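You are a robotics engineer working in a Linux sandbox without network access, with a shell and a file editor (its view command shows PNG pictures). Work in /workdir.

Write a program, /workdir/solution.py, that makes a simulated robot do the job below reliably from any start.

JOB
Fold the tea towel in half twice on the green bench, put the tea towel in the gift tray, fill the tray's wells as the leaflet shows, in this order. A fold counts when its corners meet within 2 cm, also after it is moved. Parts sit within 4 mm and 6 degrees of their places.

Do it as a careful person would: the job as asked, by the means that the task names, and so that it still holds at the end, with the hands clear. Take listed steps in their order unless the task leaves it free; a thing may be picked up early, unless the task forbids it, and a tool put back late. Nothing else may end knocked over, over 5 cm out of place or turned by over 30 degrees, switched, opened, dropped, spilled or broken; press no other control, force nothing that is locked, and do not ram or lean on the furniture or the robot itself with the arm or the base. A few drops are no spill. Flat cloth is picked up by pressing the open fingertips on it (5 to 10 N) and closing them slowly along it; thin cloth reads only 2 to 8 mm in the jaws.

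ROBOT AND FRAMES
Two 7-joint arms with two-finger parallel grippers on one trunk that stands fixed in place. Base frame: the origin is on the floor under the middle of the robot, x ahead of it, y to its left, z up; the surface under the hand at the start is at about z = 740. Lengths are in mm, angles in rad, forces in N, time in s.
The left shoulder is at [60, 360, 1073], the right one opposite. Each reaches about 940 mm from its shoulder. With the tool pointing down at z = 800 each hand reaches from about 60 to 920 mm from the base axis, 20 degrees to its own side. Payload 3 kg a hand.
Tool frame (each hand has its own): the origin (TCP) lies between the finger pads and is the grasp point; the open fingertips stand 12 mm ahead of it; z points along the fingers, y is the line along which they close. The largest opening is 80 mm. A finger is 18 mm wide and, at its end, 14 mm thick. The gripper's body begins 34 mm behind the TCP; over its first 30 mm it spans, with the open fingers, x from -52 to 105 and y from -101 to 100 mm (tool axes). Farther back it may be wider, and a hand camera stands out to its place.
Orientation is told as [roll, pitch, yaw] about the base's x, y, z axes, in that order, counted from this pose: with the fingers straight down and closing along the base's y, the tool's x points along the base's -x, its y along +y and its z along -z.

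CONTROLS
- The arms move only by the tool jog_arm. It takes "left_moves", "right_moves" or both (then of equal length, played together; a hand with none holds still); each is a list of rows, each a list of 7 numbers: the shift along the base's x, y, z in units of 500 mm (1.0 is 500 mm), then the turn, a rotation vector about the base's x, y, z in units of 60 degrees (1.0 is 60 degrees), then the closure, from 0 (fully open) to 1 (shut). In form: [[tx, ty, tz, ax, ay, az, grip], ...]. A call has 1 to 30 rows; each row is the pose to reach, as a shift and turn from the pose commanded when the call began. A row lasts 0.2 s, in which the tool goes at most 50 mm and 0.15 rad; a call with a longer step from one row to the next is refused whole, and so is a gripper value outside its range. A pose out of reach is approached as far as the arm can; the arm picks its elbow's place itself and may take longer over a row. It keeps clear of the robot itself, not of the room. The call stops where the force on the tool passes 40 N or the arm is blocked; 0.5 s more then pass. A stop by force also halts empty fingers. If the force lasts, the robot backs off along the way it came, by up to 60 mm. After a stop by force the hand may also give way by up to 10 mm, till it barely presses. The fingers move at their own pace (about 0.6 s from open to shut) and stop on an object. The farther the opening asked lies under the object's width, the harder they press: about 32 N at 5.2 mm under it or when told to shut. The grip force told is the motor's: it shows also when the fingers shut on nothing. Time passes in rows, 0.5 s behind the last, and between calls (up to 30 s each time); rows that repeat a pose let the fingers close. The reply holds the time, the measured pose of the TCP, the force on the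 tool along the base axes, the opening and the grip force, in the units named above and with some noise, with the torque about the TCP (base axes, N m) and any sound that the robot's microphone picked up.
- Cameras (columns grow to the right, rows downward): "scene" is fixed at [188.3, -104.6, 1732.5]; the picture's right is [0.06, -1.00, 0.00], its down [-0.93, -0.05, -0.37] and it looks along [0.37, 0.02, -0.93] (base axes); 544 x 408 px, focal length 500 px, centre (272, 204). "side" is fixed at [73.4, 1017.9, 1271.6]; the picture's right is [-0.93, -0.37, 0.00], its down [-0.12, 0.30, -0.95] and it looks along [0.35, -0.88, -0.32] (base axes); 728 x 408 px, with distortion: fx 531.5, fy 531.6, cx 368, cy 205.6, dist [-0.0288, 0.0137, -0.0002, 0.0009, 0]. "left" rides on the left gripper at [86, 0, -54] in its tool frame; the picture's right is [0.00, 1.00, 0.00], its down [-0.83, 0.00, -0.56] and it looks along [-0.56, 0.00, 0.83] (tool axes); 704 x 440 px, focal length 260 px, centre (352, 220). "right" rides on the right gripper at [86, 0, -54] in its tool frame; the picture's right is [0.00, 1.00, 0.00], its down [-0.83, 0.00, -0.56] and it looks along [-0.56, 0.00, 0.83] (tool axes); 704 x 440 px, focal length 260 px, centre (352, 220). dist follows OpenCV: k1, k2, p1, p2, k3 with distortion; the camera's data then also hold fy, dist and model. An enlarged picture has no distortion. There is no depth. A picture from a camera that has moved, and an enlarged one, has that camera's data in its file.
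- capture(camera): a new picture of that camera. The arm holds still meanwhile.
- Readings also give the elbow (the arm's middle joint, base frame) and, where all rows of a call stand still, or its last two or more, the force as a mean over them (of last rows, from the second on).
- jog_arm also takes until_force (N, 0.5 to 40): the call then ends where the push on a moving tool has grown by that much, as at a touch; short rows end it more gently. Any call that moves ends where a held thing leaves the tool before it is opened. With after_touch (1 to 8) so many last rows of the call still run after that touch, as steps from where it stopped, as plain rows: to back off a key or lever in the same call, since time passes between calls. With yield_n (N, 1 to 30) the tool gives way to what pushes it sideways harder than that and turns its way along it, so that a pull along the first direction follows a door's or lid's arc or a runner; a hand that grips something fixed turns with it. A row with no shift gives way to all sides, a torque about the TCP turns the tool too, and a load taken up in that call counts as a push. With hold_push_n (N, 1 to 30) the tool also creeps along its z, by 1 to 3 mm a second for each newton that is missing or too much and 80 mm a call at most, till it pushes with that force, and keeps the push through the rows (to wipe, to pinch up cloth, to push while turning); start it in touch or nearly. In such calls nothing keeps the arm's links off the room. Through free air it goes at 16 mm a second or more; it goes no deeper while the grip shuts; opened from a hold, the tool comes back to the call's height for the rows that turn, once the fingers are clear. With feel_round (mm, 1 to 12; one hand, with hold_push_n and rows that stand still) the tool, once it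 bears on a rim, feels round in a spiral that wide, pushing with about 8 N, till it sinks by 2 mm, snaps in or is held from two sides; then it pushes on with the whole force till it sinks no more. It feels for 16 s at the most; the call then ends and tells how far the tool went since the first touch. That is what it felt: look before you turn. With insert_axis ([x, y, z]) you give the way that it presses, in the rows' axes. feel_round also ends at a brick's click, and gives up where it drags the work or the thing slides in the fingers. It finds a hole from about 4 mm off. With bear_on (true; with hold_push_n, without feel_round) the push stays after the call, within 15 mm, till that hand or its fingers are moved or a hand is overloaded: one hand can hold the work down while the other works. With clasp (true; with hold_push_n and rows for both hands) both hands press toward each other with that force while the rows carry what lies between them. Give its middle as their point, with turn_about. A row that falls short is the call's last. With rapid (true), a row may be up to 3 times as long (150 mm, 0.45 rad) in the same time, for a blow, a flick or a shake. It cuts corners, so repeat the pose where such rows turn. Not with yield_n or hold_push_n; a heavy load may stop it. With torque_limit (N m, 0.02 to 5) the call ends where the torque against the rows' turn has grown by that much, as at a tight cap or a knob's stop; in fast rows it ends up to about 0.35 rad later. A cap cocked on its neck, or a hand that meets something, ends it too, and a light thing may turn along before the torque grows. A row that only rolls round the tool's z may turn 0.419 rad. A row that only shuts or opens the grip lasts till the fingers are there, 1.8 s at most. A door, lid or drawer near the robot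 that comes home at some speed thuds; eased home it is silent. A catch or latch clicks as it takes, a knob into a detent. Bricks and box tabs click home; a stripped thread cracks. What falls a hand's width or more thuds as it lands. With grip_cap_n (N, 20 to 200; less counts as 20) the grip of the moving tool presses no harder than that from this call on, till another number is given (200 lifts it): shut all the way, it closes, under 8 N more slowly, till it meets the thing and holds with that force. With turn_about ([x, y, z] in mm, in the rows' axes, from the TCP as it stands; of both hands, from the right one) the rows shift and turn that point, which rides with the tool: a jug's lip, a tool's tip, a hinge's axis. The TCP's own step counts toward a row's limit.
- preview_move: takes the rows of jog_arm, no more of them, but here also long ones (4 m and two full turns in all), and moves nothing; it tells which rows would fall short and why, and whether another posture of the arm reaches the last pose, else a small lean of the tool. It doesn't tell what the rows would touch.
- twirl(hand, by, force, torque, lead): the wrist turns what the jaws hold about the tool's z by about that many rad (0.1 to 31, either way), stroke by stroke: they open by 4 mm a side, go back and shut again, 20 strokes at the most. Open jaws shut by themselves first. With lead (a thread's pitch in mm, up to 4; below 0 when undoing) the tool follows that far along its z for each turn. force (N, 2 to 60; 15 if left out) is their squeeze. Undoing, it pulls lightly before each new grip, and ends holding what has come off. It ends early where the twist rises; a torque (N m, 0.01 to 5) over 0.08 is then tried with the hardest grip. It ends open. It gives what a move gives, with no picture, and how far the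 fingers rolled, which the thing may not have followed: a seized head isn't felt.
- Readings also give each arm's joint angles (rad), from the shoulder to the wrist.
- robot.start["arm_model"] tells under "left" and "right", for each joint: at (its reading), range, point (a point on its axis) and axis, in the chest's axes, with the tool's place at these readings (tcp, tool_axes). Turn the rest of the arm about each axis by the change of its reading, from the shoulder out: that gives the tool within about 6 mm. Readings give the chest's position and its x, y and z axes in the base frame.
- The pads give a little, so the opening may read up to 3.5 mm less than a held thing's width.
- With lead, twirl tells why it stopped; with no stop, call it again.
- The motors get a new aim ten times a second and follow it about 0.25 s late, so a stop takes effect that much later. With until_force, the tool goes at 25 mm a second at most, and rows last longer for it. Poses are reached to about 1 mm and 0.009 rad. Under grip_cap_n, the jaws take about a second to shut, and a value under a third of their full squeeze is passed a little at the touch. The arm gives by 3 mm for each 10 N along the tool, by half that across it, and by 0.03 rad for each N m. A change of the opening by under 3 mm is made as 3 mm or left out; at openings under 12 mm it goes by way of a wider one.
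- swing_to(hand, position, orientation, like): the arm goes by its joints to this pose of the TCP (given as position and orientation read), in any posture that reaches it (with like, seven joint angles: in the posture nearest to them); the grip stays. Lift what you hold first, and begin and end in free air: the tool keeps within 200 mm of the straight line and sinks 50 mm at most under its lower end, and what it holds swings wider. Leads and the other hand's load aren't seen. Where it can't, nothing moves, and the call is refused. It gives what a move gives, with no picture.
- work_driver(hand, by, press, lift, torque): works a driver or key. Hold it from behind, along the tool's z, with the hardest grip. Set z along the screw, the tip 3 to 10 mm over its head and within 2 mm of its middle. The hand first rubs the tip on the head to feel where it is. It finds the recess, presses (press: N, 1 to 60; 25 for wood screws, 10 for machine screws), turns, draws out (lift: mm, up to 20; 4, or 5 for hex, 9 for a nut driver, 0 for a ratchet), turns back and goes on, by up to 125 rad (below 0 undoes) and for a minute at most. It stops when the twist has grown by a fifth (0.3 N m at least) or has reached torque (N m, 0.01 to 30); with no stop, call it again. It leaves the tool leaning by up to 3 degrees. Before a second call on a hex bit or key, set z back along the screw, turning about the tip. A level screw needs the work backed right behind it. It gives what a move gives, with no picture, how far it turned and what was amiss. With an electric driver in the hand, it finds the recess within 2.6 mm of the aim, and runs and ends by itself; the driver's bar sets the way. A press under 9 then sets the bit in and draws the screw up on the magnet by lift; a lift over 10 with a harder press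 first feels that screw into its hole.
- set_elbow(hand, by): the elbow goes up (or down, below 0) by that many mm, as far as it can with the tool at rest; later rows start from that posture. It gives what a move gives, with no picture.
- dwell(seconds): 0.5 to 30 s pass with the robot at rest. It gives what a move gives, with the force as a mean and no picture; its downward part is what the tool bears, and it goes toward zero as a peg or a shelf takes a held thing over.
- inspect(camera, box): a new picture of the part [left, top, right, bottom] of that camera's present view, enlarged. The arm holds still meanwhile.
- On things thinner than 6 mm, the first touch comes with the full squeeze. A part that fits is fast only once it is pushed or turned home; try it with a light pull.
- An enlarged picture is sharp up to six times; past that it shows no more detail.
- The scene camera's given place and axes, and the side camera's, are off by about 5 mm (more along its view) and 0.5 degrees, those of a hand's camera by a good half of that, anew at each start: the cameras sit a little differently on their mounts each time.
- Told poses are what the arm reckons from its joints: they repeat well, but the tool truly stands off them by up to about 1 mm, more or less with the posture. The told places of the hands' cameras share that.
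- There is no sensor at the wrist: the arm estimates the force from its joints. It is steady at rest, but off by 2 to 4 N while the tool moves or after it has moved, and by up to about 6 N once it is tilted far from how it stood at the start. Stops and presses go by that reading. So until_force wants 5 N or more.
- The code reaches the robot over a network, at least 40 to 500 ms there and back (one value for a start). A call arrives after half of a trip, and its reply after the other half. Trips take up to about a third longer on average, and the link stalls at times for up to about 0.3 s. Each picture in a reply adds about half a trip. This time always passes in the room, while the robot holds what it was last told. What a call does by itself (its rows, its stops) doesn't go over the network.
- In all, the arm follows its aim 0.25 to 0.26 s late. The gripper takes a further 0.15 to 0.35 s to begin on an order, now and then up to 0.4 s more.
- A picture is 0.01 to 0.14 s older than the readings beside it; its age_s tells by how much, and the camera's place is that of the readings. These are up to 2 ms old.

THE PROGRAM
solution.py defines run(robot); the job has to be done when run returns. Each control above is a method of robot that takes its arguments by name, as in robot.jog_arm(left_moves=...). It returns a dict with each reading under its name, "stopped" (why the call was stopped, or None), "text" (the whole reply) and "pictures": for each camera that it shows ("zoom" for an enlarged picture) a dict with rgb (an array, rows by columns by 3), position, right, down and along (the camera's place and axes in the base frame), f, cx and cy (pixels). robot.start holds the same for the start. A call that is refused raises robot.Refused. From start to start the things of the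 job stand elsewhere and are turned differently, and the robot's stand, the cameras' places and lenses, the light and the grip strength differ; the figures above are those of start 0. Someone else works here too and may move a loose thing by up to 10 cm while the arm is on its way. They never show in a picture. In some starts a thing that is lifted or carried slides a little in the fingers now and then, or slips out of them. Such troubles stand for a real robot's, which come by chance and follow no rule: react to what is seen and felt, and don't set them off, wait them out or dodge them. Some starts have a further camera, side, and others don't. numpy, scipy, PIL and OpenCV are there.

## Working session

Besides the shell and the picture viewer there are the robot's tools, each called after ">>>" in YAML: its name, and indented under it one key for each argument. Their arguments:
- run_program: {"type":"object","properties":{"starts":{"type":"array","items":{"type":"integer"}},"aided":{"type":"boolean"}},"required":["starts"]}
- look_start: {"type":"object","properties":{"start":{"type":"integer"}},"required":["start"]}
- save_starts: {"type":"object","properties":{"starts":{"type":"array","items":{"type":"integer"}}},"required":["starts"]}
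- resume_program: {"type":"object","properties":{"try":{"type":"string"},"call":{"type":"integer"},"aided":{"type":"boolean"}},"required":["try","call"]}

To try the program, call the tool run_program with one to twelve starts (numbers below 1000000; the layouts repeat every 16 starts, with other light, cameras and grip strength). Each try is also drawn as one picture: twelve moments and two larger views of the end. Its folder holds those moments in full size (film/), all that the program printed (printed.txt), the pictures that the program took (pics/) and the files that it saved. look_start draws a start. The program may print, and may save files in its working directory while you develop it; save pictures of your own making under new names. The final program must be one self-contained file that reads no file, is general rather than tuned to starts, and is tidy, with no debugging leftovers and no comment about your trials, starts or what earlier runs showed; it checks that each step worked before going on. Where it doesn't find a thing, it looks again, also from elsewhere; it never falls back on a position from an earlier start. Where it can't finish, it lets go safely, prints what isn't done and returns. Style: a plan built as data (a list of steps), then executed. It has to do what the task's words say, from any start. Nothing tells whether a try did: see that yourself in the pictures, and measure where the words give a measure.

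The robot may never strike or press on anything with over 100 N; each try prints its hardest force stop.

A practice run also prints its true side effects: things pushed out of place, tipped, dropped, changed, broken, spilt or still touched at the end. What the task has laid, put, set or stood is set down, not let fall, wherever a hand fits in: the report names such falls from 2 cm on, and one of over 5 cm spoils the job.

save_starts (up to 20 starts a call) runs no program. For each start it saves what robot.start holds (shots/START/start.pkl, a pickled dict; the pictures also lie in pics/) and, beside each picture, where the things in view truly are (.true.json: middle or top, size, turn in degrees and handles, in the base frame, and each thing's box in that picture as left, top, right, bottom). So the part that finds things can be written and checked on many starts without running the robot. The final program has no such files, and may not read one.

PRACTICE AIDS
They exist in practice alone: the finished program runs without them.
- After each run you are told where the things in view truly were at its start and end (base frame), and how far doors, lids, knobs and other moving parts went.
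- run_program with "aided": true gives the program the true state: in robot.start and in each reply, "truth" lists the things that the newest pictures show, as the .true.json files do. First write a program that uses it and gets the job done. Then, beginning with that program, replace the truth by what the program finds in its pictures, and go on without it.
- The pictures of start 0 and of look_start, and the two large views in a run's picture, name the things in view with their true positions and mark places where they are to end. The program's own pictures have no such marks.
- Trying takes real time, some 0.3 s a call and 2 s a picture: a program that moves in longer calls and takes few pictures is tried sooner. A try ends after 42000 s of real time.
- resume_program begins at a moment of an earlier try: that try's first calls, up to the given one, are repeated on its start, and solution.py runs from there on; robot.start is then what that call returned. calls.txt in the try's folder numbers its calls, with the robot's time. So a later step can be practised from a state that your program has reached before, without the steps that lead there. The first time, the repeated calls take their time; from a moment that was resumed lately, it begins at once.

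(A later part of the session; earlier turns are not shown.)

```bash
cd /workdir && cat src/d_cloth.py src/e_cell.py && sed -n 1,150p src/b_see.py
```

```text
# ---------------------------------------------------------------- the towel's outline

LONG, SHORT = 450.0, 320.0      # the towel's sides
TWO_SHEETS = 1.65               # the least that a pleat reads in the jaws
FOUR_SHEETS = 3.25              # and a pleat of two layers
CHECK = 39.0                    # from stripe to stripe


class Outline:
    """The towel's silhouette on the bench."""

    def __init__(self, view, beyond=0.0):
        self.view, self.mask = view, np.pad(view.towel()[1:-1, 1:-1], 1) & (view.xy[..., 0] > beyond)
        self.points = view.xy[self.mask]
        if len(self.points) * view.step ** 2 < 1200:
            raise Trouble('the towel is not in view')
        self.area = len(self.points) * view.step ** 2
        self.depth = ndimage.distance_transform_edt(self.mask) * view.step
        self.middle = self.points.mean(axis=0)

    def thickest(self):
        score = self.depth[self.mask] - 0.3 * np.linalg.norm(self.points - self.middle, axis=1)
        return self.points[np.argmax(score)]

    def tip(self, outwards, around=None, within=90.0):
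        """The sharp point that reaches farthest outwards, and the way into the cloth from it."""
        angle = 2 * math.pi * self.view.share(self.mask, 40)
        rim = self.mask & (self.depth < 1.5 * self.view.step)
        if around is not None:
            rim &= np.linalg.norm(self.view.xy - around, axis=-1) < within
        if rim.sum() < 10:
            raise Trouble('no corner of the towel is where it should lie')
        score = self.view.xy[rim] @ outwards - 70 * np.maximum(angle[rim], 1.2) - 25 * angle[rim]
        tip = self.view.xy[rim][np.argmax(score)]
        close = self.points[np.linalg.norm(self.points - tip, axis=1) < 70]
        return tip, unit(close.mean(axis=0) - tip)

    def fill(self, tip, radius=45.0):
        """The angle that the cloth takes up around a tip."""
        close = np.linalg.norm(self.points - tip, axis=1) < radius
        return 2 * close.sum() * self.view.step ** 2 / radius ** 2

    def cross_section(self, spot, direction):
        """The middle and half the width of the cloth along a line through spot."""
        steps = np.arange(70.0)
        runs = [np.argmin(np.append(self.view.at(self.mask, spot + side * steps[:, None] * direction), False))
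                for side in (1, -1)]
        return spot + direction * np.clip((runs[0] - runs[1]) / 2, -15, 15), sum(runs) / 2

    def edges(self, spot, direction, band=30.0):
        """The two places where a band through spot leaves the cloth, the one ahead last."""
        steps = np.arange(-LONG, LONG, 0.5)
        lines = spot + np.linspace(-band / 2, band / 2, 15)[:, None, None] * across(direction)
        inside = self.view.at(self.mask, lines + steps[:, None] * direction)
        if not inside.any(axis=1).all():
            raise Trouble('the towel does not lie as expected')
        return (spot + steps[inside.argmax(axis=1)].mean() * direction,
                spot + steps[::-1][inside[:, ::-1].argmax(axis=1)].mean() * direction)

    def weave(self, spot, radius=50.0):
        """The direction of the stripes around a spot, up to a quarter turn."""
        offsets = self.view.xy - spot
        weights = np.exp(-2 * (offsets ** 2).sum(axis=-1) / radius ** 2) * (self.depth > 4)
        close = weights > 0.02
        if close.sum() < 50:
            raise Trouble('the towel does not lie as expected')
        blue = weights[close] * (self.view.blue[close] - np.average(self.view.blue[close], weights=weights[close]))
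        angles = np.arange(90) * math.pi / 90
        waves = np.exp(2j * math.pi / CHECK * offsets[close] @ [np.cos(angles), np.sin(angles)])
        return angles[np.argmax(np.abs(blue @ waves).reshape(2, 45).sum(axis=0))]

    def box(self):
        """Middle, long axis (pointing left), length and width of the box around it."""
        middle, (a, b), degrees = cv2.minAreaRect(self.points.astype(np.float32))
        angle = math.radians(degrees) + (0 if a >= b else math.pi / 2)
        return vec(*middle), heading(nearest_turn(angle, math.pi / 2, math.pi)), max(a, b), min(a, b)

    def corner(self, outwards, around=None):
        """The middle of what reaches farthest outwards, be it sharp or blunt."""
        points = self.points if around is None else self.points[np.linalg.norm(self.points - around, axis=1) < 80]
        if len(points) < 50:
            raise Trouble('no corner of the towel is where it should lie')
        return points[points @ outwards > (points @ outwards).max() - 3].mean(axis=0)

    def bisectors(self):
        """Out through the near right, near left, far left and far right corner."""
        axis = self.box()[1]
        return [unit(a * axis + b * across(axis)) for a, b in ((-1, 1), (1, 1), (1, -1), (-1, -1))]

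    def corners(self):
        return np.array([self.corner(outwards) for outwards in self.bisectors()])

    def bluntness(self, corner):
        """Below zero for a corner that lies open, above it for one that is turned up or under."""
        return self.fill(corner, 30) - 2.22

    def lies_flat(self):
        """Whether it lies across the bench with its full sides and diagonals and with square corners."""
        corners = self.corners()
        sides = np.linalg.norm(corners - np.roll(corners, -1, axis=0), axis=1)
        diagonals = np.linalg.norm(corners[:2] - corners[2:], axis=1)
        return (self.area > 0.99 * LONG * SHORT and abs(self.box()[1][0]) < 0.3
                and np.abs(sides - (LONG, SHORT, LONG, SHORT) - 5).max() < 14
                and diagonals.mean() > math.hypot(LONG, SHORT) - 6.5
                and max(map(self.bluntness, corners)) < 0)

    def lies_folded(self):
        _, _, length, width = self.box()
        return 0.82 * length * width < self.area < 0.58 * LONG * SHORT and length < SHORT + 40

    def whole(self):
        """Whether the picture goes on all round the towel."""
        return (self.view.grow(self.mask, 6) & ~self.view.seen).sum() * self.view.step ** 2 < 300


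# ---------------------------------------------------------------- the job

WORK_DEPTH = 428.0      # from the bench's near edge; the leaflet stands behind
OUTWARDS = {'left': vec(0, 1), 'right': vec(0, -1)}


class Cell:
    """The robot at its bench: what is known of the place, and how to look at it."""

    def __init__(self, robot):
        self.robot, self.arms = robot, Arms(robot)
        self.cast = {hand: None for hand in HANDS}
        self.mount = {hand: np.zeros(6) for hand in HANDS}
        self.near = self.left_edge = self.right_edge = None

    def picture(self, hand):
        data = self.robot.capture(camera=hand)['pictures'][hand]
        picture = Picture(data, self.arms.width(hand), self.cast[hand], self.mount[hand])
        self.cast[hand] = picture.cast
        return picture

    def rest_pose(self, hand):
        return pose((380, 660) if hand == 'left' else (420, -330), 1080)

    def viewpoint(self, hand, xy, height, yaw=0.0, ahead=0.3):
        """A pose with the camera at this height over the bench and xy well in view."""
        at = np.asarray(xy) + (86 - ahead * height) * heading(yaw)
        return airborne(hand, at, BENCH + height - 54, yaw)

    def travel(self, opening=None, **targets):
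        """Takes the hands up, over and down to their poses."""
        ways = {}
        for hand, target in targets.items():
            here = self.arms.aim[hand]
            z = max(min(here[2], 1000), min(target[2], 1000), BENCH + 100)
            ways[hand] = [raised(hand, here, max(z, here[2])), raised(hand, target, max(z, target[2])),
                          shifted(target, dz=12 * (target[2] < z)), target]
        self.arms.go(rest=1, opening=opening, **ways)

    def rest(self, *hands):
        """Takes empty hands out of the way."""
        for hand in hands:
            try:
                self.travel(opening=80, **{hand: self.rest_pose(hand)})
            except Trouble:
                self.arms.swing(hand, self.rest_pose(hand))
            self.arms.untwist(hand)

    def survey(self):
        self.arms.go(left=pose((370, 450), 1150, 0, (-0.12, 0)),
                     right=pose((370, -170), 1150, 0, (-0.12, 0)), opening=80, rest=1)
        pictures = [self.picture(hand) for hand in HANDS]
        self.near, self.left_edge, self.right_edge = find_bench(pictures)
        return pictures


# ---------------------------------------------------------------- pictures

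class Picture:
    """A hand camera's picture, with colours measured against the bench's green."""

    def __init__(self, data, opening=80.0, cast=None, mount=np.zeros(6)):
        self.told = np.array([data[key] for key in ('position', 'right', 'down', 'along')], float)
        self.remount(mount)
        self.f, self.centre = float(data['f']), vec(data['cx'], data['cy'])
        self.rgb = np.asarray(data['rgb'])[..., :3]
        red, green, blue = np.log(cv2.GaussianBlur(self.rgb.astype(np.float32), (0, 0), 0.7) + 5).T
        self.colours = np.stack([(red + green + blue) / 3, green - (red + blue) / 2, blue - red]).T.copy()
        bench = (np.abs(self.colours[..., 1] - 0.21) < 0.08) & (np.abs(self.colours[..., 2] + 0.05) < 0.25)
        if cast is None or bench.mean() > 0.15:
            cast = np.median(self.colours[bench], axis=0) - vec(0, 0.21, 0) if bench.any() else vec(4.6, 0, 0)
        self.cast = cast
        self.colours -= cast.astype(np.float32)
        rows, columns = np.indices(self.rgb.shape[:2])
        side, low = np.abs(columns - self.centre[0]) / self.f, (rows - self.centre[1]) / self.f
        fingers = (low > 0.27) & (side > opening / 200 - 0.04) & (side < opening / 200 + 0.8 * low)
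        self.clear = (~fingers & (low < 0.78)).astype(np.float32)

    def remount(self, mount):
        """Corrects the camera's told place by a shift and a turn in its own axes."""
        self.position = self.told[0] + mount[:3] @ self.told[1:]
        self.axes = Rotation.from_rotvec(mount[3:]).as_matrix() @ self.told[1:]

    def pixels(self, points):
        seen = (np.asarray(points, float) - self.position) @ self.axes.T
        return self.centre + self.f * seen[..., :2] / np.maximum(seen[..., 2:], 1e-3)

    def on_level(self, pixels, z):
        rays = (np.asarray(pixels, float) - self.centre) / self.f @ self.axes[:2] + self.axes[2]
        return (self.position + rays * (z - self.position[2]) / rays[..., 2:])[..., :2]

    def sample(self, xy, z):
        """Lightness, greenness, blueness and visibility at a 2-d array of places."""
        points = np.concatenate([xy, np.broadcast_to(z, xy.shape[:-1])[..., None]], axis=-1)
        at = np.clip(self.pixels(points) - 0.5, -9999, 9999).astype(np.float32)
        colours = cv2.remap(self.colours, at, None, cv2.INTER_LINEAR)
        return (*colours.transpose(2, 0, 1), cv2.remap(self.clear, at, None, cv2.INTER_LINEAR) > 0.99)


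class TopView:
    """A picture redrawn as seen from straight above, on one level."""

    def __init__(self, picture, low, high, z=BENCH + 2, step=2.0):
        self.low, self.step = np.asarray(low, float), step
        self.xy = np.stack(np.meshgrid(np.arange(low[0], high[0], step),
                                       np.arange(low[1], high[1], step), indexing='ij'), axis=-1)
        self.light, self.green, self.blue, self.seen = picture.sample(self.xy, z)

    def disc(self, radius):
        size = 2 * max(1, round(radius / self.step)) + 1
        return cv2.getStructuringElement(cv2.MORPH_ELLIPSE, (size, size))

    def grow(self, mask, by):
        change = cv2.dilate if by > 0 else cv2.erode
        return change(mask.astype(np.uint8), self.disc(abs(by))) > 0

    def at(self, layer, xy):
        index = np.round((np.asarray(xy) - self.low) / self.step).astype(int)
        index = np.clip(index, 0, np.array(layer.shape) - 1)
        return layer[index[..., 0], index[..., 1]]

    def highest(self, layer, radius):
        return cv2.dilate(layer, self.disc(radius))

    def easiest_track(self, toil, start, end):
        """The places along the way from start to end over which the least toil adds up."""
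        index = np.arange(toil.size).reshape(toil.shape)
        places = self.xy.reshape(-1, 2)
        here = np.repeat(index[:-1, 1:-1].ravel(), 4)
        there = here + np.resize([1, toil.shape[1] - 1, toil.shape[1], toil.shape[1] + 1], len(here))
        costs = np.linalg.norm(places[here] - places[there], axis=1) * (toil.flat[here] + toil.flat[there])
        _, onwards = dijkstra(sparse.csr_matrix((costs, (here, there)), shape=(toil.size, toil.size)),
                              directed=False, indices=self.at(index, end), return_predecessors=True)
        track = [self.at(index, start)]
        while onwards[track[-1]] >= 0:
            track.append(onwards[track[-1]])
        return np.array([start, *ndimage.gaussian_filter1d(places[track], 2, axis=0)[1:-1], end])

    def bench(self):
        return self.seen & (np.abs(self.green - 0.21) < 0.09) & (np.abs(self.blue) < 0.2)

    def near_edge(self, guess):
        """The x at which the bench begins, from the lines of the view that cross that edge."""
        close = np.abs(self.xy[:, 0, 0] - guess) < 16
        green = self.bench()[close]
        crossing = green[-1] & ~green[0] & self.seen[close][0]
        if crossing.sum() < 50:
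            raise Trouble("the bench's edge is not in view")
        return self.xy[close][-1, 0, 0] - self.step * (stats.trim_mean(green.sum(axis=0)[crossing], 0.25) - 0.5)

    def circles(self, radius):
        """How much of a circle's edge shows around each place: 1 for all the way round."""
        edges = sum((ndimage.sobel(layer, 0) + 1j * ndimage.sobel(layer, 1)) ** 2
                    for layer in (self.light, 2 * self.green, self.blue)) / (8 * self.step) ** 2
        edges *= self.seen / (np.abs(edges) + 0.02 ** 2)
        steps = np.arange(-round(radius / self.step) - 3, round(radius / self.step) + 4) * self.step
        offsets = steps[:, None] + 1j * steps
        ring = np.exp(-((np.abs(offsets) - radius) / self.step) ** 2)
        return signal.fftconvolve(edges, ring / ring.sum() * np.exp(-2j * np.angle(offsets)), 'same').real

    def share(self, mask, radius):
        """The part of a disc around each place that the mask covers."""
        disc = self.disc(radius).astype(np.float32)
        return cv2.filter2D(mask.astype(np.float32), -1, disc / disc.sum())

    def towel(self):
        """The largest patch that is not green and is crossed by blue stripes."""
        plain = self.seen & (self.green < 0.105) & (self.blue > -0.4)
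        white = ndimage.minimum_filter(np.where(plain, self.blue, 9), round(30 / self.step))
        stripes = plain & (self.blue > 0.06) & (self.blue > white + 0.14) & (white < 0.08)
        stripes = self.grow(self.grow(stripes, -1), 1)
        woven = self.grow(self.grow(stripes, 32), -8)
        patches, count = ndimage.label(self.grow(self.grow(plain & woven, -2), 2))
        if not count:
            return patches > 0
        best = np.argmax(ndimage.sum(stripes, patches, range(1, count + 1))) + 1
        return ndimage.binary_fill_holes(self.grow(self.grow(patches == best, 4), -4))


def find_bench(pictures):
    """The x of the bench's near edge and the y of its left and right edges."""
    views = [TopView(p, (100, -1000), (1000, 1000), BENCH, 4.0) for p in pictures]
    patches, count = ndimage.label(views[0].grow(np.any([v.bench() for v in views], axis=0), -4))
    if not count:
        raise Trouble('the green bench is not in view')
    top = patches == np.argmax(np.bincount(patches.ravel())[1:]) + 1
    x, y = views[0].xy[:, 0, 0], views[0].xy[0, :, 1]
    near = np.median(x[top.argmax(axis=0)][top.any(axis=0)]) + 8
    front = top[(x > near + 20) & (x < near + 250)]
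    return near, np.median(y[::-1][front[:, ::-1].argmax(axis=1)]) - 4, np.median(y[front.argmax(axis=1)]) + 2


def find_mount(sightings, z):
    """The camera's correction that makes all sightings (picture, pixel) of each mark agree."""
    def misfit(mount):
        gaps = [mount / np.repeat([8.0, 0.015], 3)]
        for mark in sightings:
            for picture, _ in mark:
                picture.remount(mount)
            places = np.array([picture.on_level(pixel, z) for picture, pixel in mark])
            gaps.append((places - places.mean(axis=0)).ravel())
        return np.concatenate(gaps)

    return optimize.least_squares(misfit, np.zeros(6), x_scale=np.repeat([1, 0.002], 3), loss='soft_l1').x
```

```bash
cd /workdir && cat exp/zig.py exp/z4.py exp/w1.py; ls runs | tail -5; cut -c1-230 runs/129_start56/log.txt | tail -62
```

```text
SIDE56={'position': [194.1, 699.7, 1229.0], 'right': [-0.8881, -0.4597, 0.0], 'down': [-0.1921, 0.3712, -0.9085], 'along': [0.4176, -0.8068, -0.4179], 'f': 484.0, 'cx': 368.0, 'cy': 205.6}
def take_edge(T, outline, out, flap, inset, opening, lean=0.0, sink=7):
    middle, axis, length, width = outline.box()
    along, size = (axis, length) if abs(axis @ out) < 0.7 else (across(axis), width)
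    along = along * math.copysign(1, across(along) @ out)
    spots = []
    for s in -along, along:
        on_line = outline.edges(middle + s * (size / 2 - 50), across(along))[1] - flap * across(along)
        spots.append(outline.edges(on_line, s)[1] - inset * s)
    pair = Pair.through(*spots, lean); pair = pair._replace(angle=nearest_turn(pair.angle, math.pi/2))
    wide = pair._replace(angle=np.clip(pair.angle, 0.9, math.pi-0.9), span=max(pair.span, 220))
    T.cell.travel(opening=opening, **wide.poses(200))
    T.follow(pair.poses(100), pair.poses(20), pair.poses(8), rest=1)
    rel(T.arms.robot,T,'before')
    T.take_hold(HANDS, sink); print(' pleats',[T.arms.width(h) for h in HANDS]); rel(T.arms.robot,T,'pleated')
    return pair
def zoom(T,box=(172,130,532,390)):
    for h in HANDS: T.arms.robot.inspect(camera=h,box=list(box))
def zigzag(T, pair, base, length, flap, opening):
    robot=T.arms.robot; near=flap+opening/2; H=length-near+12
    c=robot.cor; free=(c[:,:2]-pair.middle)@pair.ahead>100
    T.follow(pair.poses(H*0.6, H*0.3), base.poses(H+30,-25), step=35, rest=5, within=25); T.check_hold(*HANDS); rel(robot,T,'hanging'); zoom(T,(232,60,472,240))
    T.follow(base.poses(H+12,-20), base.poses(H-28,80), base.poses(H-110,160)); rel(robot,T,'landed')
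    T.follow(base.poses(H-length/2,length/2+15), base.poses(55,near+52), step=30); rel(robot,T,'back'); zoom(T,(0,0,704,440))
    c=robot.cor[:,:2]; f=c[free]; u=heading(base.angle); h=c[~free]; now=base.middle+(near+52)*base.ahead
    if norm(f[0]-f[1])>100:
        f=f[np.argsort(f@u)]; t=Pair.through(*f,pair.lean); t=t._replace(span=pair.span,angle=nearest_turn(t.angle,base.angle))
    else: t=base._replace(middle=f.mean(0)-u*((h.mean(0)-now)@u))
    print(' target',t.middle-base.middle,round(t.angle-base.angle,3))
    T.follow(t.poses(26,near+18), t.poses(14,near+4), step=20); rel(robot,T,'down')
    T.unpleat({hand:-(opening/2+4)*t.ahead for hand in HANDS}); rel(robot,T,'done'); T.part(t)
def seen(robot,T,xy,tag,true):
    o=T.overview(xy); print(tag,np.round(o.box()[2:]),true(gap),robot.T['tea towel'][0]['top_z']-740); side(robot,[*o.middle,745],150); return o
def gather(T, tips, d=24, opening=66, lean=0.0, press=False, flipcam={}):
    """tips: hand -> (xy, outwards); the camera is on the tip's side"""
    A=T.arms; st={}
    for h,(tip,out) in tips.items():
        yaw=nearest_turn(angle_of(out if h in flipcam else -out),easy_yaw(h,tip)); st[h]=pose(tip-d*out,TOUCH+5+7*lean,yaw,-out*lean); A.opening[h]=opening
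    T.cell.travel(**st)
    if press: T.pleat(list(tips),4)
    else:
        A.move(step=2,rest=1,**{h:shifted(st[h],dz=-4) for h in tips}); print(' F',[A.force(h)[2] for h in tips]); A.set_jaws(0,*tips)
    print(' widths',[A.width(h) for h in tips])
def tiprel(robot,T,idx,tag):
    out=[]
    for h,i in idx.items():
        p=T.arms.measured(h); v=robot.cor[i]-p[:3]; out.append([round(v[:2]@-heading(p[3])),round(v[:2]@across(heading(p[3]))),round(robot.cor[i][2]-740)])
    print(' ',tag,out)
def closeups(robot,T,places,yaws=None):
    T.cell.travel(**{h:T.cell.viewpoint(h,xy,150,(yaws or {}).get(h,0),0.67) for h,xy in places.items()})
    for h in places: robot.inspect(camera=h,box=[212,120,492,320])
def brief(robot,T,tag):
    l,r=(T.arms.measured(h)[:2] for h in HANDS); u=unit(l-r); c=robot.cor[robot.order]
    a=(c[:,:2]-l)@-across(u); s=(c[:,:2]-l)@u; s=np.where(s<-norm(l-r)/2,s+norm(l-r),s); f=lambda v:','.join(f'{x:.0f}' for x in v)
    print(' ',tag,'a',f(a),' s',f(s),' z',f(c[:,2]-740))
def true_pair(robot,T,o,fold,inset,lean,ahead=0.0):
    """hands on the middle line that runs along x, from the truth"""
    c=robot.cor; i=np.argsort(c[:,1]); R,L=i[:2],i[2:]
    if fold==1:
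        R=R[np.argsort(c[R,0])]; L=L[np.argsort(c[L,0])]; n,f=((c[R]+c[L])/2)[:,:2]; robot.order=[L[0],R[0],L[1],R[1]]; robot.top=set(R)
    else:
        top=getattr(robot,'top',None) or {R[np.argmax(c[R,2])],L[np.argmax(c[L,2])]}
        f=c[:,:2].mean(0); u=unit(c[L,:2].mean(0)-c[R,:2].mean(0)); m=o.box()[0]; w=-across(u)
        mids=[np.mean(o.edges(m+k*70*w,u),axis=0) for k in(-1,1)]; e=o.edges(f,unit(mids[1]-mids[0])); n,f=(e[0],f) if norm(e[0]-f)>norm(e[1]-f) else (f,e[1])
        robot.order=sorted(L,key=lambda k:k not in top)+sorted(R,key=lambda k:k in top)
    d=unit(f-n); return Pair.through(n+inset[0]*d,f-inset[1]*d,lean,ahead)
LAYOUTS=[(230,50),(280,100),(280,0),(330,100),(330,-50),(380,100),(380,0),(430,50),(430,-50),(430,-100)]
def preview(robot,A,stations,show=False):
    import re
    m={h+'_moves':[[*map(float,(s[h][:3]-A.aim[h][:3])/500),*map(float,Rotation.from_matrix(tool_axes(s[h])@tool_axes(A.aim[h]).T).as_rotvec()/(math.pi/3)),1.0] for s in stations] for h in HANDS}
    try: t=robot.preview_move(**m)['text']
    except robot.Refused as e: return 'REF '+str(e)[:150]
    if show: print(t[:700])
    if 'short' not in t: return 'ok'
    return ' '.join(x[:230] for x in t.split('\n') if 'short' in x)
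def peek(robot,T,xy,yaws=(0,-0.8,-1.57),hand='left'):
    for yaw in yaws:
        T.cell.travel(opening=80,**{hand:pose(xy-20*heading(yaw),TOUCH+25,yaw,0.35*heading(yaw))})
        u,v=T.cell.picture(hand).pixels([*xy,746]); robot.inspect(camera=hand,box=[int(u-120),int(v-75),int(u+120),min(439,int(v+75))])
def run(robot):
    tt=[t for t in robot.start['truth'] if t['name']=='green bench'][0]['top']; near,by=tt[0]-365,tt[1]
    robot,j,true=resumed(robot,near,by); c=j.cell; A=c.arms; T=j.towel; F=j.folder
    c.rest('left')
    c.travel(left=pose((480,330),1050,-1.5),right=pose((480,-50),1050,1.5)); A.untwist(*HANDS,most=0.2); st=[]
    def cur(): return st[-1] if st else dict(A.aim)
    nop=lambda *a,**k:None
    def move(a,step=0,rest=0,opening=0,options=0,within=0,**w):
        for i in range(len(np.atleast_2d(next(iter(w.values()))))): st.append({**cur(),**{h:np.atleast_2d(w[h])[i] for h in w}})
    Arms.go=Arms.move=move; Towel.take_hold=lambda t,h,l=0,lift=22:move(0,**{x:at_height(cur()[x],TOUCH+lift) for x in h}); Towel.check_hold=Towel.packet=Towel.part=Arms.set_jaws=Towel.clasp=nop; Arms.width=lambda *a:5
    Cell.travel=lambda c,opening=None,**t:st.extend([{**cur(),**{h:raised(h,t[h],1000) for h in t}},{**cur(),**t}])
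    home=A.aim['right']
    def scoop(t,y): p=pose((c.near-2,y),760,math.pi/2,(0.33,0)); c.travel(right=p); A.aim['right']=p
    Towel.scoop=scoop
    def tryit(op,p):
        Folder.middle_line=Folder.fold_line=lambda *a:p
        st.clear(); op(); A.aim['right']=home; r=preview(robot,A,st[:30]); return (r[r.find('row'):].replace('the arm would meet the other arm; short by','arms')[:50]) if r!='ok' else r
    for near,by in LAYOUTS:
        c.near,c.left_edge=near,by+640; j.tray.strip=vec(near+170,by-382); j.tray.compartment=j.tray.strip+(0,139); T=Towel(c,j.tray); F=Folder(T); (dx,dy),an=F.BEND[-1]
        print(near,by,'f2',tryit(lambda:F.fold_again(0),Pair(vec(near+94,F.side+195),0,184,0)),'tray',[tryit(lambda:F.put_in_tray(0,j.tray),Pair(vec(near+dx,F.side+dy),math.pi+an,s,0.25)) for s in (180,165)])
real_run=run
def run(robot):
    robot,S,true=spied(robot,PAR.get('cap',1300))
    hook(Towel,'clasp',after=lambda r,t,h,*a:print(' clasp',[t.arms.width(h) for h in HANDS]))
    def again(r,j):
        if robot.t<PAR.get('again',0): raise Trouble('again')
    act=PLAN[6].action
    PLAN[6]=PLAN[6]._replace(action=lambda j:again(act(j),j))
    try: real_run(robot)
    except Enough: print('enough')
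    except Exception: print('CRASH',traceback.format_exc()[-600:])
126_start56
127_start12
127_start4
128_start8
129_start56
14 jog_arm fold_again>take_ends>travel t=624  | l [565 52 761] F[0 0 1] w80.2 J0.2,0.8,0.4,-0.2,-2.6 | r [377 65 760] F[2 0 -0] w2.7 J0.8,0.6,0.1,-1.2,0.5
15 jog_arm pleat>press>touch_down t=627  | l [566 51 755] F[-0 2 7] w80.2 J0.2,0.8,0.4,-0.2,-2.6 | r [377 65 760] F[2 0 -0] w2.7 J0.8,0.6,0.1,-1.2,0.5
16 jog_arm take_hold>pleat>press t=636  | l [566 51 755] F[1 -0 9] w7.2 J0.2,0.8,0.4,-0.2,-2.6 | r [377 65 760] F[2 0 -0] w2.7 J0.8,0.6,0.1,-1.2,0.5
      [374 212 743] [381 -100 757] [379 -106 741] [374 213 741] open 0.43 top 773.0
17 jog_arm fold_again>take_ends>take_hold t=637  | l [564 52 774] F[-0 -0 1] w6.8 J0.2,0.7,0.4,-0.2,-2.6 | r [377 65 760] F[3 0 0] w2.7 J0.8,0.6,0.1,-1.2,0.5
## #17 637s  gath [80]
## #17 637s  pleats [6.8, 2.7]
18 jog_arm fold_again>over_the_edge>follow t=644  | l [346 432 921] F[2 -0 2] w3.4 J-0.4,-0.3,0.1,0.2,-2.0 | r [347 243 938] F[3 1 3] w2.7 J-0.0,0.9,1.2,-0.6,-1.9
      [341 198 835] [372 220 794] [358 214 787] [355 215 817] open 0.1 top 954.0
## #18 644s  held y [22. 16. 17.  0.] x [31. 17. 14.  0.] z [54. 47. 77. 95.] GAP 56  None [3.4, 2.7]
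19 jog_arm fold_again>over_the_edge>follow t=646  | l [428 432 792] F[1 1 0] w3.4 J-0.4,0.3,0.1,0.1,-1.9 | r [430 242 809] F[1 3 1] w2.7 J0.0,1.3,1.1,-0.6,-2.1
      [356 199 719] [372 214 705] [356 210 699] [358 205 702] open 0.15 top 826.0
20 jog_arm fold_again>draw_in>follow t=654  | l [655 66 787] F[-1 2 1] w3.4 J0.0,0.9,0.5,-0.3,-2.8 | r [474 111 803] F[1 -1 -0] w2.7 J1.7,0.9,-0.8,0.0,-0.2
      [461 216 747] [468 211 741] [471 217 743] [467 220 745] open 0.21 top 816.0
21 jog_arm fold_again>draw_in>follow t=656  | l [558 -58 769] F[-0 2 1] w3.8 J0.2,0.9,0.5,-0.3,-2.6 | r [378 -12 770] F[3 2 2] w2.7 J1.6,0.6,-0.6,0.0,-0.3
      [370 106 748] [378 102 741] [381 109 742] [376 111 744] open 0.22 top 785.0
## #21 656s  held y [-4.  3.  5.  0.] x [ 8. 11.  6.  0.] z [1. 2. 4. 8.] GAP 13  None [3.8, 2.7]
22 jog_arm fold_again>draw_in>set_jaws t=657  | l [559 -58 768] F[1 1 0] w39.5 J0.2,0.9,0.5,-0.3,-2.6 | r [377 -12 770] F[2 3 0] w39.5 J1.6,0.6,-0.6,0.0,-0.3
23 jog_arm fold_again>draw_in>follow t=659  | l [561 -49 841] F[1 0 2] w39.5 J0.1,0.8,0.6,-0.3,-2.6 | r [380 -4 859] F[1 2 -0] w39.5 J2.3,0.6,-1.2,-0.1,-0.1
      [370 103 747] [377 102 741] [380 109 743] [376 111 744] open 0.27 top 757.0
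24 jog_arm fold_again>draw_in>part t=662  | l [570 95 1001] F[-0 -1 0] w79.8 J0.0,0.2,0.5,-0.1,-1.7 | r [366 -165 1003] F[2 2 -0] w79.8 J2.8,0.8,-2.2,0.7,-0.9
25 jog_arm fold_again>packet>travel t=667  | l [379 661 1079] F[-0 0 0] w79.8 J-0.7,-0.3,-0.1,-0.0,-0.7 | r [478 -20 966] F[3 1 1] w79.8 J2.0,0.5,-1.4,0.6,-1.3
26 swing_to packet>untwist>swing t=670  | l [379 661 1079] F[1 2 1] w79.8 J-0.7,-0.3,-0.1,-0.0,-0.7 | r [479 -20 966] F[2 1 1] w79.8 J0.7,0.1,0.0,0.0,-0.9
27 capture fold_again>packet>outline
## #27 670s fold y [0.6 8.  9.1 0. ] x [7.  8.4 4.1 0. ] z [1. 3. 4. 7.] GAP 12  (([225., 173.]), ([475.,   6.]), -0.22, ([370., 103.])) [79.8, 79.8]
28 capture st
29 inspect st
30 jog_arm put_in_tray>rest>travel t=674  | l [379 661 1079] F[1 1 0] w79.8 J-0.7,-0.3,-0.1,-0.0,-0.7 | r [420 -330 1080] F[2 1 0] w79.8 J0.2,-0.6,-0.1,-0.1,0.2
31 jog_arm take_ends>scoop>travel t=680  | l [374 -40 741] F[0 0 8] w80.2 J-1.6,-0.7,2.6,0.1,-0.5 | r [420 -330 1080] F[2 3 2] w79.8 J0.2,-0.6,-0.1,-0.1,0.1
32 jog_arm put_in_tray>take_ends>scoop t=682  | l [404 -40 741] F[-6 0 7] w80.2 J-1.6,-0.7,2.6,0.1,-0.5 | r [420 -330 1080] F[2 3 2] w79.8 J0.2,-0.6,-0.1,-0.1,0.1
      [388 96 747] [395 96 741] [397 102 743] [393 105 745] open 0.27 top 755.0
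33 jog_arm put_in_tray>take_ends>scoop t=685  | l [406 -39 769] F[0 1 -2] w79.8 J-1.6,-0.6,2.6,0.1,-0.6 | r [420 -330 1080] F[2 3 2] w79.8 J0.2,-0.6,-0.1,-0.1,0.1
34 jog_arm put_in_tray>take_ends>scoop t=687  | l [384 -40 763] F[2 0 1] w23.6 J-1.6,-0.6,2.6,0.1,-0.5 | r [420 -330 1080] F[2 2 2] w79.8 J0.2,-0.6,-0.1,-0.1,0.1
35 jog_arm put_in_tray>take_ends>scoop t=689  | l [378 -41 764] F[3 1 11] w3.0 J-1.5,-0.6,2.6,0.1,-0.5 | r [420 -330 1080] F[1 2 2] w79.8 J0.2,-0.6,-0.1,-0.1,0.1
      [381 94 747] [388 94 741] [391 100 743] [386 103 745] open 0.26 top 761.0
36 jog_arm put_in_tray>take_ends>travel t=694  | l [378 -41 764] F[2 1 14] w2.7 J-1.5,-0.6,2.6,0.1,-0.5 | r [529 -110 1013] F[2 0 2] w59.7 J0.6,0.1,-0.2,0.1,-2.1
37 jog_arm put_in_tray>take_ends>travel t=697  | l [378 -41 764] F[3 -1 14] w2.7 J-1.5,-0.6,2.6,0.1,-0.5 | r [550 -66 761] F[3 -1 3] w59.7 J0.6,0.7,-0.1,0.3,-2.7
38 jog_arm pleat>press>touch_down t=700  | l [378 -41 764] F[3 -1 14] w2.7 J-1.5,-0.6,2.6,0.1,-0.5 | r [550 -66 757] F[1 0 8] w59.7 J0.6,0.7,-0.1,0.3,-2.7
39 jog_arm take_hold>pleat>press t=704  | l [378 -41 764] F[3 -1 14] w2.7 J-1.5,-0.6,2.6,0.1,-0.5 | r [551 -65 757] F[1 0 9] w3.4 J0.6,0.7,-0.1,0.3,-2.7
      [398 93 747] [397 91 741] [400 98 743] [400 101 745] open 0.24 top 770.0
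40 jog_arm put_in_tray>take_ends>take_hold t=705  | l [378 -41 764] F[3 -0 14] w2.7 J-1.5,-0.6,2.6,0.1,-0.5 | r [550 -66 774] F[3 2 1] w3.0 J0.6,0.6,-0.1,0.3,-2.7
      [401 92 748] [396 91 741] [399 98 744] [402 101 745] open 0.24 top 786.0
41 jog_arm put_in_tray>take_ends>take_hold t=707  | l [378 -41 764] F[3 -0 14] w2.7 J-1.5,-0.6,2.6,0.1,-0.5 | r [550 -67 760] F[1 2 1] w69.9 J0.6,0.7,-0.1,0.3,-2.7
42 jog_arm pleat>press>touch_down t=709  | l [378 -41 764] F[3 -0 14] w2.7 J-1.5,-0.6,2.6,0.1,-0.5 | r [550 -67 757] F[-1 1 10] w69.9 J0.6,0.7,-0.1,0.3,-2.7
43 jog_arm take_hold>pleat>press t=718  | l [378 -41 764] F[3 -0 14] w2.7 J-1.5,-0.6,2.6,0.1,-0.5 | r [551 -67 757] F[-0 1 10] w8.4 J0.6,0.7,-0.1,0.3,-2.7
      [420 87 748] [408 89 741] [412 94 744] [418 97 745] open 0.22 top 786.0
44 jog_arm put_in_tray>take_ends>take_hold t=719  | l [378 -41 764] F[3 -0 15] w2.7 J-1.5,-0.6,2.6,0.1,-0.5 | r [549 -68 774] F[0 2 2] w8.0 J0.6,0.6,-0.1,0.3,-2.7
      [423 86 749] [409 88 741] [413 94 745] [420 96 745] open 0.22 top 803.0
## #44 719s  gath [70]
45 jog_arm put_in_tray>follow t=724  | l [454 -304 782] F[-1 1 -1] w2.7 J-1.6,-1.2,2.5,0.3,-0.3 | r [627 -282 776] F[2 3 0] w7.6 J0.3,0.7,-0.1,0.2,-3.3
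      [453 -183 753] [448 -165 745] [449 -165 751] [453 -170 752] open 0.22 top 804.0
## #45 724s  held y [18. 18. 13.  0.] x [-5. -4.  0.  0.] z [ 5. 11. 12. 13.] GAP 20  None [2.7, 7.6]
46 jog_arm put_in_tray>set_jaws t=725  | l [454 -304 781] F[-1 1 -0] w33.4 J-1.6,-1.2,2.5,0.3,-0.3 | r [627 -282 776] F[2 3 0] w33.8 J0.3,0.7,-0.1,0.2,-3.3
47 jog_arm put_in_tray>follow t=727  | l [456 -313 876] F[1 0 -0] w33.4 J-1.5,-1.1,2.3,0.2,-0.3 | r [628 -292 863] F[2 2 1] w33.8 J0.3,0.5,-0.2,0.1,-3.2
      [451 -186 752] [448 -165 745] [449 -165 751] [453 -170 752] open 0.26 top 770.0
48 jog_arm put_in_tray>part t=729  | l [437 -162 1002] F[2 -1 -0] w79.4 J-1.5,-0.5,2.3,0.4,-0.2 | r [644 -422 1002] F[1 2 1] w80.2 J0.3,0.2,-0.5,0.1,-2.4
49 jog_arm put_in_tray>packet>travel t=734  | l [378 661 1078] F[1 -1 -1] w79.4 J-2.5,1.0,2.0,-0.9,-0.0 | r [548 -284 966] F[2 0 2] w80.2 J0.5,-0.0,-0.3,0.0,-1.4
50 swing_to packet>untwist>swing t=740  | l [380 660 1080] F[1 1 1] w79.4 J-0.8,-0.3,0.0,-0.0,-0.7 | r [549 -284 966] F[1 2 0] w80.2 J0.5,-0.0,-0.3,0.0,-1.4
51 capture put_in_tray>packet>outline
## #51 740s tray y [20.9 20.9 16.1  0. ] x [-3.7 -2.7  1.5  0. ] z [ 5. 11. 12. 12.] GAP 22  (([241., 176.]), ([ 561., -247.]), -0.03, ([ 451., -186.])) [79.4, 80.2]
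52 capture st
53 inspect st
```

```bash
cd /workdir && diff old/src_128/f_job.py src/f_job.py | head -120; cat old/src_128/g_fold.py; grep -h -E '^## .*(second|tray|clasp)' runs/120_*/log.txt runs/11[0-9]_*/log.txt | cut -c1-170 | tail -60
```

```text
8,9c8,12
< class Pair(namedtuple('Pair', 'middle angle span lean')):
<     """Both hands on a line that runs from the right to the left one, cameras outwards, leaning apart."""
---
> class Pair(namedtuple('Pair', 'middle angle span lean at_hem')):
>     """Both hands on a line that runs from the right to the left one, leaning apart.
> 
>     Their jaws close across that line, except those of a hand that holds the hems by their faces.
>     """
12c15
<     def through(cls, right, left, lean):
---
>     def through(cls, right, left, lean=0.0, at_hem=None):
14c17
<         return cls((right + left) / 2, nearest_turn(angle_of(line), math.pi / 2), norm(line), lean)
---
>         return cls((right + left) / 2, nearest_turn(angle_of(line), math.pi / 2), norm(line), lean, at_hem)
19,20c22,26
<     def closer(self, by):
<         return self._replace(span=self.span - 2 * by)
---
>     def hem_at(self, x, y, angle):
>         return self.at(*vec(x, y) - self.at(0, 0, angle).spot(self.at_hem), angle)
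> 
>     def spot(self, hand):
>         return self.middle + OUTWARDS[hand][1] * heading(self.angle) * self.span / 2
22,24c28,30
<     @property
<     def ahead(self):
<         return -across(heading(self.angle))
---
>     def apart(self, span):
>         """Side by side, as the hands come and go."""
>         return self._replace(angle=np.clip(self.angle, 0.9, math.pi - 0.9), span=max(self.span, span), lean=0, at_hem=None)
28c34
<         poses = {}
---
>         poses, forwards = {}, -across(heading(self.angle))
30,33c36,41
<             out = side * heading(self.angle)
<             poses[hand] = airborne(hand, self.middle + ahead * self.ahead + out * self.span / 2, TOUCH + high,
<                                    self.angle - (math.pi if hand == 'left' else 0),
<                                    tip * self.ahead - self.lean * out)
---
>             z, yaw, lean = TOUCH + high, self.angle - (math.pi if hand == 'left' else 0), self.lean
>             if hand == self.at_hem:
>                 aloft = np.interp(high, [17, 35], [0, 1])
>                 z, yaw, lean = z + 15 * aloft, yaw - side * math.pi / 2, 0.3 + 0.3 * aloft
>             poses[hand] = airborne(hand, self.spot(hand) + ahead * forwards, z, yaw,
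>                                    tip * forwards - side * lean * heading(self.angle))
37,45d44
< class HemPair(Pair):
<     """The same with the right hand's jaws turned onto the line, for holding a hem by its faces."""
< 
<     def poses(self, high, ahead=0.0, tip=0.0):
<         aloft = np.interp(high, [17, 35], [0, 1])
<         right = Pair(*self[:3], 0.3 + 0.3 * aloft).poses(high + 15 * aloft, ahead, tip)['right']
<         return {**super().poses(high, ahead, tip), 'right': right + pose((0, 0), 0, math.pi / 2)}
< 
< 
94c93
<         return self.outline('right', floor + 4, 1.0)
---
>         return Outline(self.outline('right', floor + 4, 1.0).view, cell.near + 3)
161,168c160,161
<     def clasp(self, hand, end):
<         """Closes the fingers, on the way to a pose, on cloth that already stands between them."""
<         start, opening = self.arms.aim[hand], self.arms.opening[hand]
<         self.arms.jog({hand: [(end + (start - end) * min(1, part * 1.3), opening * part)
<                               for part in (*np.linspace(0.9, 0, 10), 0, 0)]})
< 
<     def scoop(self, y):
<         """A finger of the right hand turns up the hems that overhang the bench; the other closes on them."""
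---
>     def scoop(self, hand, y):
>         """One finger turns up the hems that overhang the bench; the other closes on them."""
170,171c163,164
<         lean = np.interp(near, [290, 320], [0.315, 0.36])       # less where the robot's stand is close
<         closing, deep = vec(math.cos(lean), math.sin(lean)), 4.5 - 80 * math.sin(lean)
---
>         lean = np.interp(near, [240, 320], [0.285, 0.36])       # less where the robot's stand is close
>         closing, deep = vec(math.cos(lean), math.sin(lean)), 3.5 - 80 * math.sin(lean)
175c168
<             return pose((x, y), z, math.pi / 2, (lean, 0)), opening
---
>             return pose((x, y), z, -OUTWARDS[hand][1] * math.pi / 2, (lean, 0)), opening
178c171
<         self.cell.travel(opening=80, right=row(*way[0])[0])
---
>         self.cell.travel(opening=80, **{hand: row(*way[0])[0]})
180c173
<             if self.arms.jog({'right': [row(*point) for point in np.linspace(start, end, 8)[1:]] + [row(*end)]}):
---
>             if self.arms.jog({hand: [row(*point) for point in np.linspace(start, end, 8)[1:]] + [row(*end)]}):
182c175
<         if self.arms.width('right') < TWO_SHEETS:
---
>         if self.arms.width(hand) < TWO_SHEETS:
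298,299c291
<         wide = pair._replace(angle=np.clip(pair.angle, 0.9, math.pi - 0.9), span=max(pair.span, 220))
<         self.cell.travel(opening=opening, **wide.poses(200))
---
>         self.cell.travel(opening=opening, **pair.apart(220).poses(200))
305c297
<         ends = pair._replace(angle=np.clip(pair.angle, 0.9, math.pi - 0.9), span=max(pair.span, 330), lean=0).poses(250)
---
>         ends = pair.apart(330).poses(250)
480c472
<         pair = Pair.through(*spots, 0)
---
>         pair = Pair.through(*spots)


class Folder:
    """Lifted by both ends of its middle line, the towel hangs in halves; so it is laid down again."""

    # The way, and the angle of the fold along it, that turns the folded towel towards the tray.
    BEND = ((110, 260), 1.5), ((180, 270), 1.1), ((218, 245), 0.6), ((222, 195), 0.1), ((195, 130), -0.15)

    def __init__(self, towel):
        self.towel, self.cell, self.arms = towel, towel.cell, towel.arms
        self.side = max(towel.tray_side, -150)

    def middle_line(self, outline, insets):
        """The hands over both ends of the line that halves the towel's length, the right one in front."""
        middle, axis, _, width = outline.box()
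        front, back = (np.mean(outline.edges(middle + out * (width / 2 - 50), axis), axis=0)
                       for out in (across(axis), -across(axis)))
        line = unit(back - front)
        front, back = outline.edges(front, line)
        return Pair.through(front + insets[0] * line, back - insets[1] * line, 0)

    def fold_once(self, outline):
        """It is left with both hems a little over the bench's edge."""
        towel, pair = self.towel, self.middle_line(outline, (24, 24))
        near = self.cell.near = outline.view.near_edge(self.cell.near)
        towel.come_down(pair, 40)
        towel.take_hold(HANDS)
        towel.over_the_edge(pair, self.side + 195, LONG / 2 - 13)
        towel.draw_in(pair.at(near + 191, self.side + 195))
        return Outline(towel.overview(vec(near + 200, self.side + 195)).view, near + 3)

    def fold_again(self, outline):
        """The hems are held beside the middle, since the fold comes to lie along the finger's side."""
        towel, line = self.towel, self.middle_line(outline, (0, 20)).poses(0)
        towel.scoop(line['right'][1] + 14)
        pair = HemPair.through(self.arms.aim['right'][:2], line['left'][:2], 0.25)
        self.cell.travel(opening=80, left=pair.poses(8)['left'])
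        towel.take_hold(['left'])
        towel.over_the_edge(pair, self.side + 230, SHORT / 2 - 20)
        place = vec(self.cell.near, self.side)
        towel.draw_in(*(pair.at(*place + shift, angle) for shift, angle in self.BEND))
        return towel.packet(place + (195, 180), BENCH)

    def fold_line(self, outline, depth, insets):
        """The hands over both ends of the fold that faces the tray, the left one in front."""
        middle, axis, _, _ = outline.box()
        axis = axis * math.copysign(1, axis[0])
        spots = [outline.edges(middle + 80 * out, across(axis))[0] + depth * across(axis) for out in (axis, -axis)]
        return Pair.through(*(outline.edges(spot, out)[1] - inset * out
                              for spot, out, inset in zip(spots, (axis, -axis), insets)), 0.25)

    def plough(self, pair):
        """A finger of the left hand runs along under the lifted fold and stands it up between the jaws."""
        for deeper in 0, 7, 14:
            way = (65, 70, -11), (65, 16, -11), (60, 16, 20 + deeper), (13, 16, 27 + deeper)
            self.arms.go(step=12, rest=1, left=[pair.closer(by).poses(high, ahead, 0.25)['left'] for by, high, ahead in way])
            self.towel.clasp('left', pair.closer(13).poses(9, deeper - 9)['left'])
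            if self.arms.width('left') > FOUR_SHEETS:
                return
            self.towel.let_go('left')
        raise Trouble('the fold does not come between the fingers')

    def put_in_tray(self, outline, tray):
        """Takes it by the fold, the closed corner first, and draws it in over the tray's wall."""
        towel, pair = self.towel, self.fold_line(outline, 25, (20, 25))
        towel.come_down(pair, 60)
        self.arms.move(opening=80, left=pair.poses(70)['left'])
        towel.take_hold(['right'], FOUR_SHEETS, 85)
        self.plough(pair)
        pair = pair.closer(4)
        end = pair.at(*tray.compartment, angle_of(tray.along) + math.pi)
        towel.follow(pair.poses(65, -15), end.poses(70, 100, 0.2), end.poses(60, 20, 0.2), end.poses(36, -55, 0.2),
                     end.poses(26, -38, 0.2), step=20, within=20)
        towel.check_hold(*HANDS)
        self.arms.set_jaws(40, *HANDS)
        towel.follow(end.poses(50, -55, 0.2), end.poses(110, -45), step=30, within=40)
        towel.part(end)
        return towel.packet(tray.compartment, TRAY_FLOOR)
## #329 921s Could not put the towel in the tray: after the move to the tray the towel measures 262 by 177 mm.
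## #336 940s tray 266x195 a31 k2.7 N443 F438 R287 L279 z[6,7,16,8] 
## #369 898s second 241x168 w164,162 l237,228 GAP 16 [[7,-4,1],[5,1,2],[-4,3,6],[-7,1,8]] 
## #391 953s  clasp [4.9, 8.1]
## #398 971s tray 245x172 w169,161 l238,228 GAP 16 [[6,-3,5],[5,2,7],[-5,0,11],[-7,1,13]] [8. 4.]
## #334 855s second 269x253 w156,191 l141,244 GAP 182 [[-93,-34,1],[78,28,3],[58,45,9],[-44,-40,10]] 
## #334 855s Could not fold the towel in half again: after the second fold the towel measures 269 by 253 mm.
## #338 865s second 277x255 a34 k3.0 N401 F424 R180 L150 z[9,0,2,8] 
## #523 1360s second 294x244 w166,162 l150,266 GAP 187 [[-98,-23,1],[12,56,10],[86,9,12],[-1,-41,14]] 
## #523 1360s Could not fold the towel in half again: after the second fold the towel measures 294 by 244 mm.
## #527 1370s second 298x245 a36 k2.8 N351 F362 R220 L185 z[13,0,11,9] 
## #251 577s second 231x170 w166,163 l229,227 GAP 13 [[-3,-6,1],[1,3,3],[2,3,9],[0,-1,10]] 
## #273 631s  clasp [3.6, 7.3]
## #279 646s tray 241x177 w174,156 l239,221 GAP 16 [[-1,3,17],[-4,-6,25],[3,3,29],[3,1,32]] [13. 22.]
## #279 646s Could not put the towel in the tray: again.
## #286 663s tray 239x178 a27 k2.4 N441 F448 R310 L316 z[24,16,31,28] 
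## #479 1168s second 231x167 w163,162 l229,226 GAP 14 [[-2,-5,1],[-1,1,2],[4,2,10],[-1,1,14]] 
## #501 1223s  clasp [0.0, 7.3]
## #502 1227s Could not put the towel in the tray: the towel has slipped out of the left hand.
## #516 1254s second 238x163 a21 k2.5 N447 F446 R316 L312 z[0,28,1,17] 
## #253 588s second 247x178 w169,171 l236,232 GAP 25 [[8,-5,1],[-9,10,1],[4,-11,1],[-3,5,6]] 
## #275 638s  clasp [6.5, 8.0]
## #281 653s tray 251x174 w165,171 l232,225 GAP 22 [[-11,0,5],[10,-4,5],[11,2,6],[-11,2,7]] [ 6. 10.]
## #281 653s Could not put the towel in the tray: again.
## #288 670s tray 256x205 a31 k2.7 N448 F444 R299 L298 z[4,6,4,5] 
## #405 1003s second 244x171 w163,169 l240,227 GAP 20 [[-4,4,1],[10,5,1],[4,-11,2],[-10,1,3]] 
## #427 1064s  clasp [7.5, 4.2]
## #435 1083s tray 240x170 w162,166 l237,222 GAP 15 [[4,-9,6],[4,6,6],[-2,3,7],[-6,1,9]] [-2.  4.]
## #281 724s second 236x164 w161,145 l230,218 GAP 16 [[0,-9,1],[-4,1,3],[2,6,5],[2,2,8]] 
## #307 795s Could not put the towel in the tray: the left hand stayed 55 mm short: None.
## #319 824s second 243x170 a26 k2.6 N439 F444 R306 L304 z[0,2,8,5] 
## #367 896s second 242x170 w169,166 l239,231 GAP 20 [[0,-9,1],[-2,7,1],[8,3,2],[-6,-2,17]] 
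## #389 950s  clasp [4.6, 5.1]
## #396 968s tray 237x173 w168,166 l232,223 GAP 18 [[1,-7,5],[0,3,5],[-1,4,7],[0,-1,22]] [4. 7.]
## #285 678s second 250x178 w163,175 l236,229 GAP 32 [[19,4,1],[-12,2,1],[7,-10,1],[-13,2,6]] 
## #307 729s  clasp [2.0, 7.0]
## #314 748s tray 253x200 w188,176 l223,220 GAP 92 [[-43,-22,7],[16,2,39],[31,6,54],[-3,14,57]] [10. 36.]
## #314 748s Could not put the towel in the tray: after the move to the tray the towel measures 253 by 200 mm.
## #321 763s tray 254x178 a27 k2.3 N397 F435 R256 L285 z[6,56,38,53] 
## #515 1288s second 251x189 w186,164 l237,228 GAP 56 [[16,28,1],[-19,-16,4],[-5,-19,10],[8,7,16]] 
## #537 1345s  clasp [6.4, 7.6]
## #543 1361s tray 247x178 w166,162 l234,235 GAP 41 [[6,21,5],[-15,-5,10],[0,-18,17],[8,2,23]] [-5.  4.]
## #300 708s second 236x182 w176,156 l235,228 GAP 35 [[-9,-10,2],[11,19,4],[1,-5,4],[-2,-3,15]] 
## #322 762s  clasp [4.3, 6.1]
## #328 780s tray 248x179 w176,155 l246,222 GAP 30 [[-11,-4,8],[10,18,12],[-3,-6,14],[4,-8,19]] [10. -2.]
## #328 780s Could not put the towel in the tray: again.
## #333 792s tray 256x192 a31 k3.1 N441 F424 R313 L290 z[13,7,18,11] 
## #40 707s tray y [14. 48. 48.  0.] x [14. 28. 31.  0.] z [ 5.  7.  9. 10.] GAP 57 [253. 197.]
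## #36 692s tray y [35. 40. 22.  0.] x [26. 32. 18.  0.] z [ 5. 16.  8.  8.] GAP 52 [265. 195.]
## #11 624s  clasp 3.4
## #34 686s  clasp 3.4
## #41 709s tray y [13. 22. 21.  0.] x [43.  6.  7.  0.] z [5. 6. 8. 8.] GAP 45 [220. 185.]
## #11 678s  clasp 1.9
## #17 694s tray y [ 55.  58. -18.   0.] x [40. 50. 85.  0.] z [22. 41. 17. 10.] GAP 87  (([263., 202.]), ([21., -4.]))
## #11 680s  clasp 4.2
## #17 695s tray y [-17.  -3.   0.   0.] x [ 1. -2.  1.  0.] z [5. 6. 7. 9.] GAP 17  (([244., 169.]), ([ -2., -31.]))
## #11 680s  clasp 4.2
## #17 695s tray y [-15.  -1.  -3.   0.] x [-1. -1.  2.  0.] z [ 5.  7.  9. 10.] GAP 16  (([239., 180.]), ([19., -8.]))
## #30 688s  clasp 6.8
## #36 704s tray y [-5. -1.  4.  0.] x [-7. -8.  0.  0.] z [ 5.  7.  8. 12.] GAP 12  (([243., 176.]), ([23., 13.]))
```

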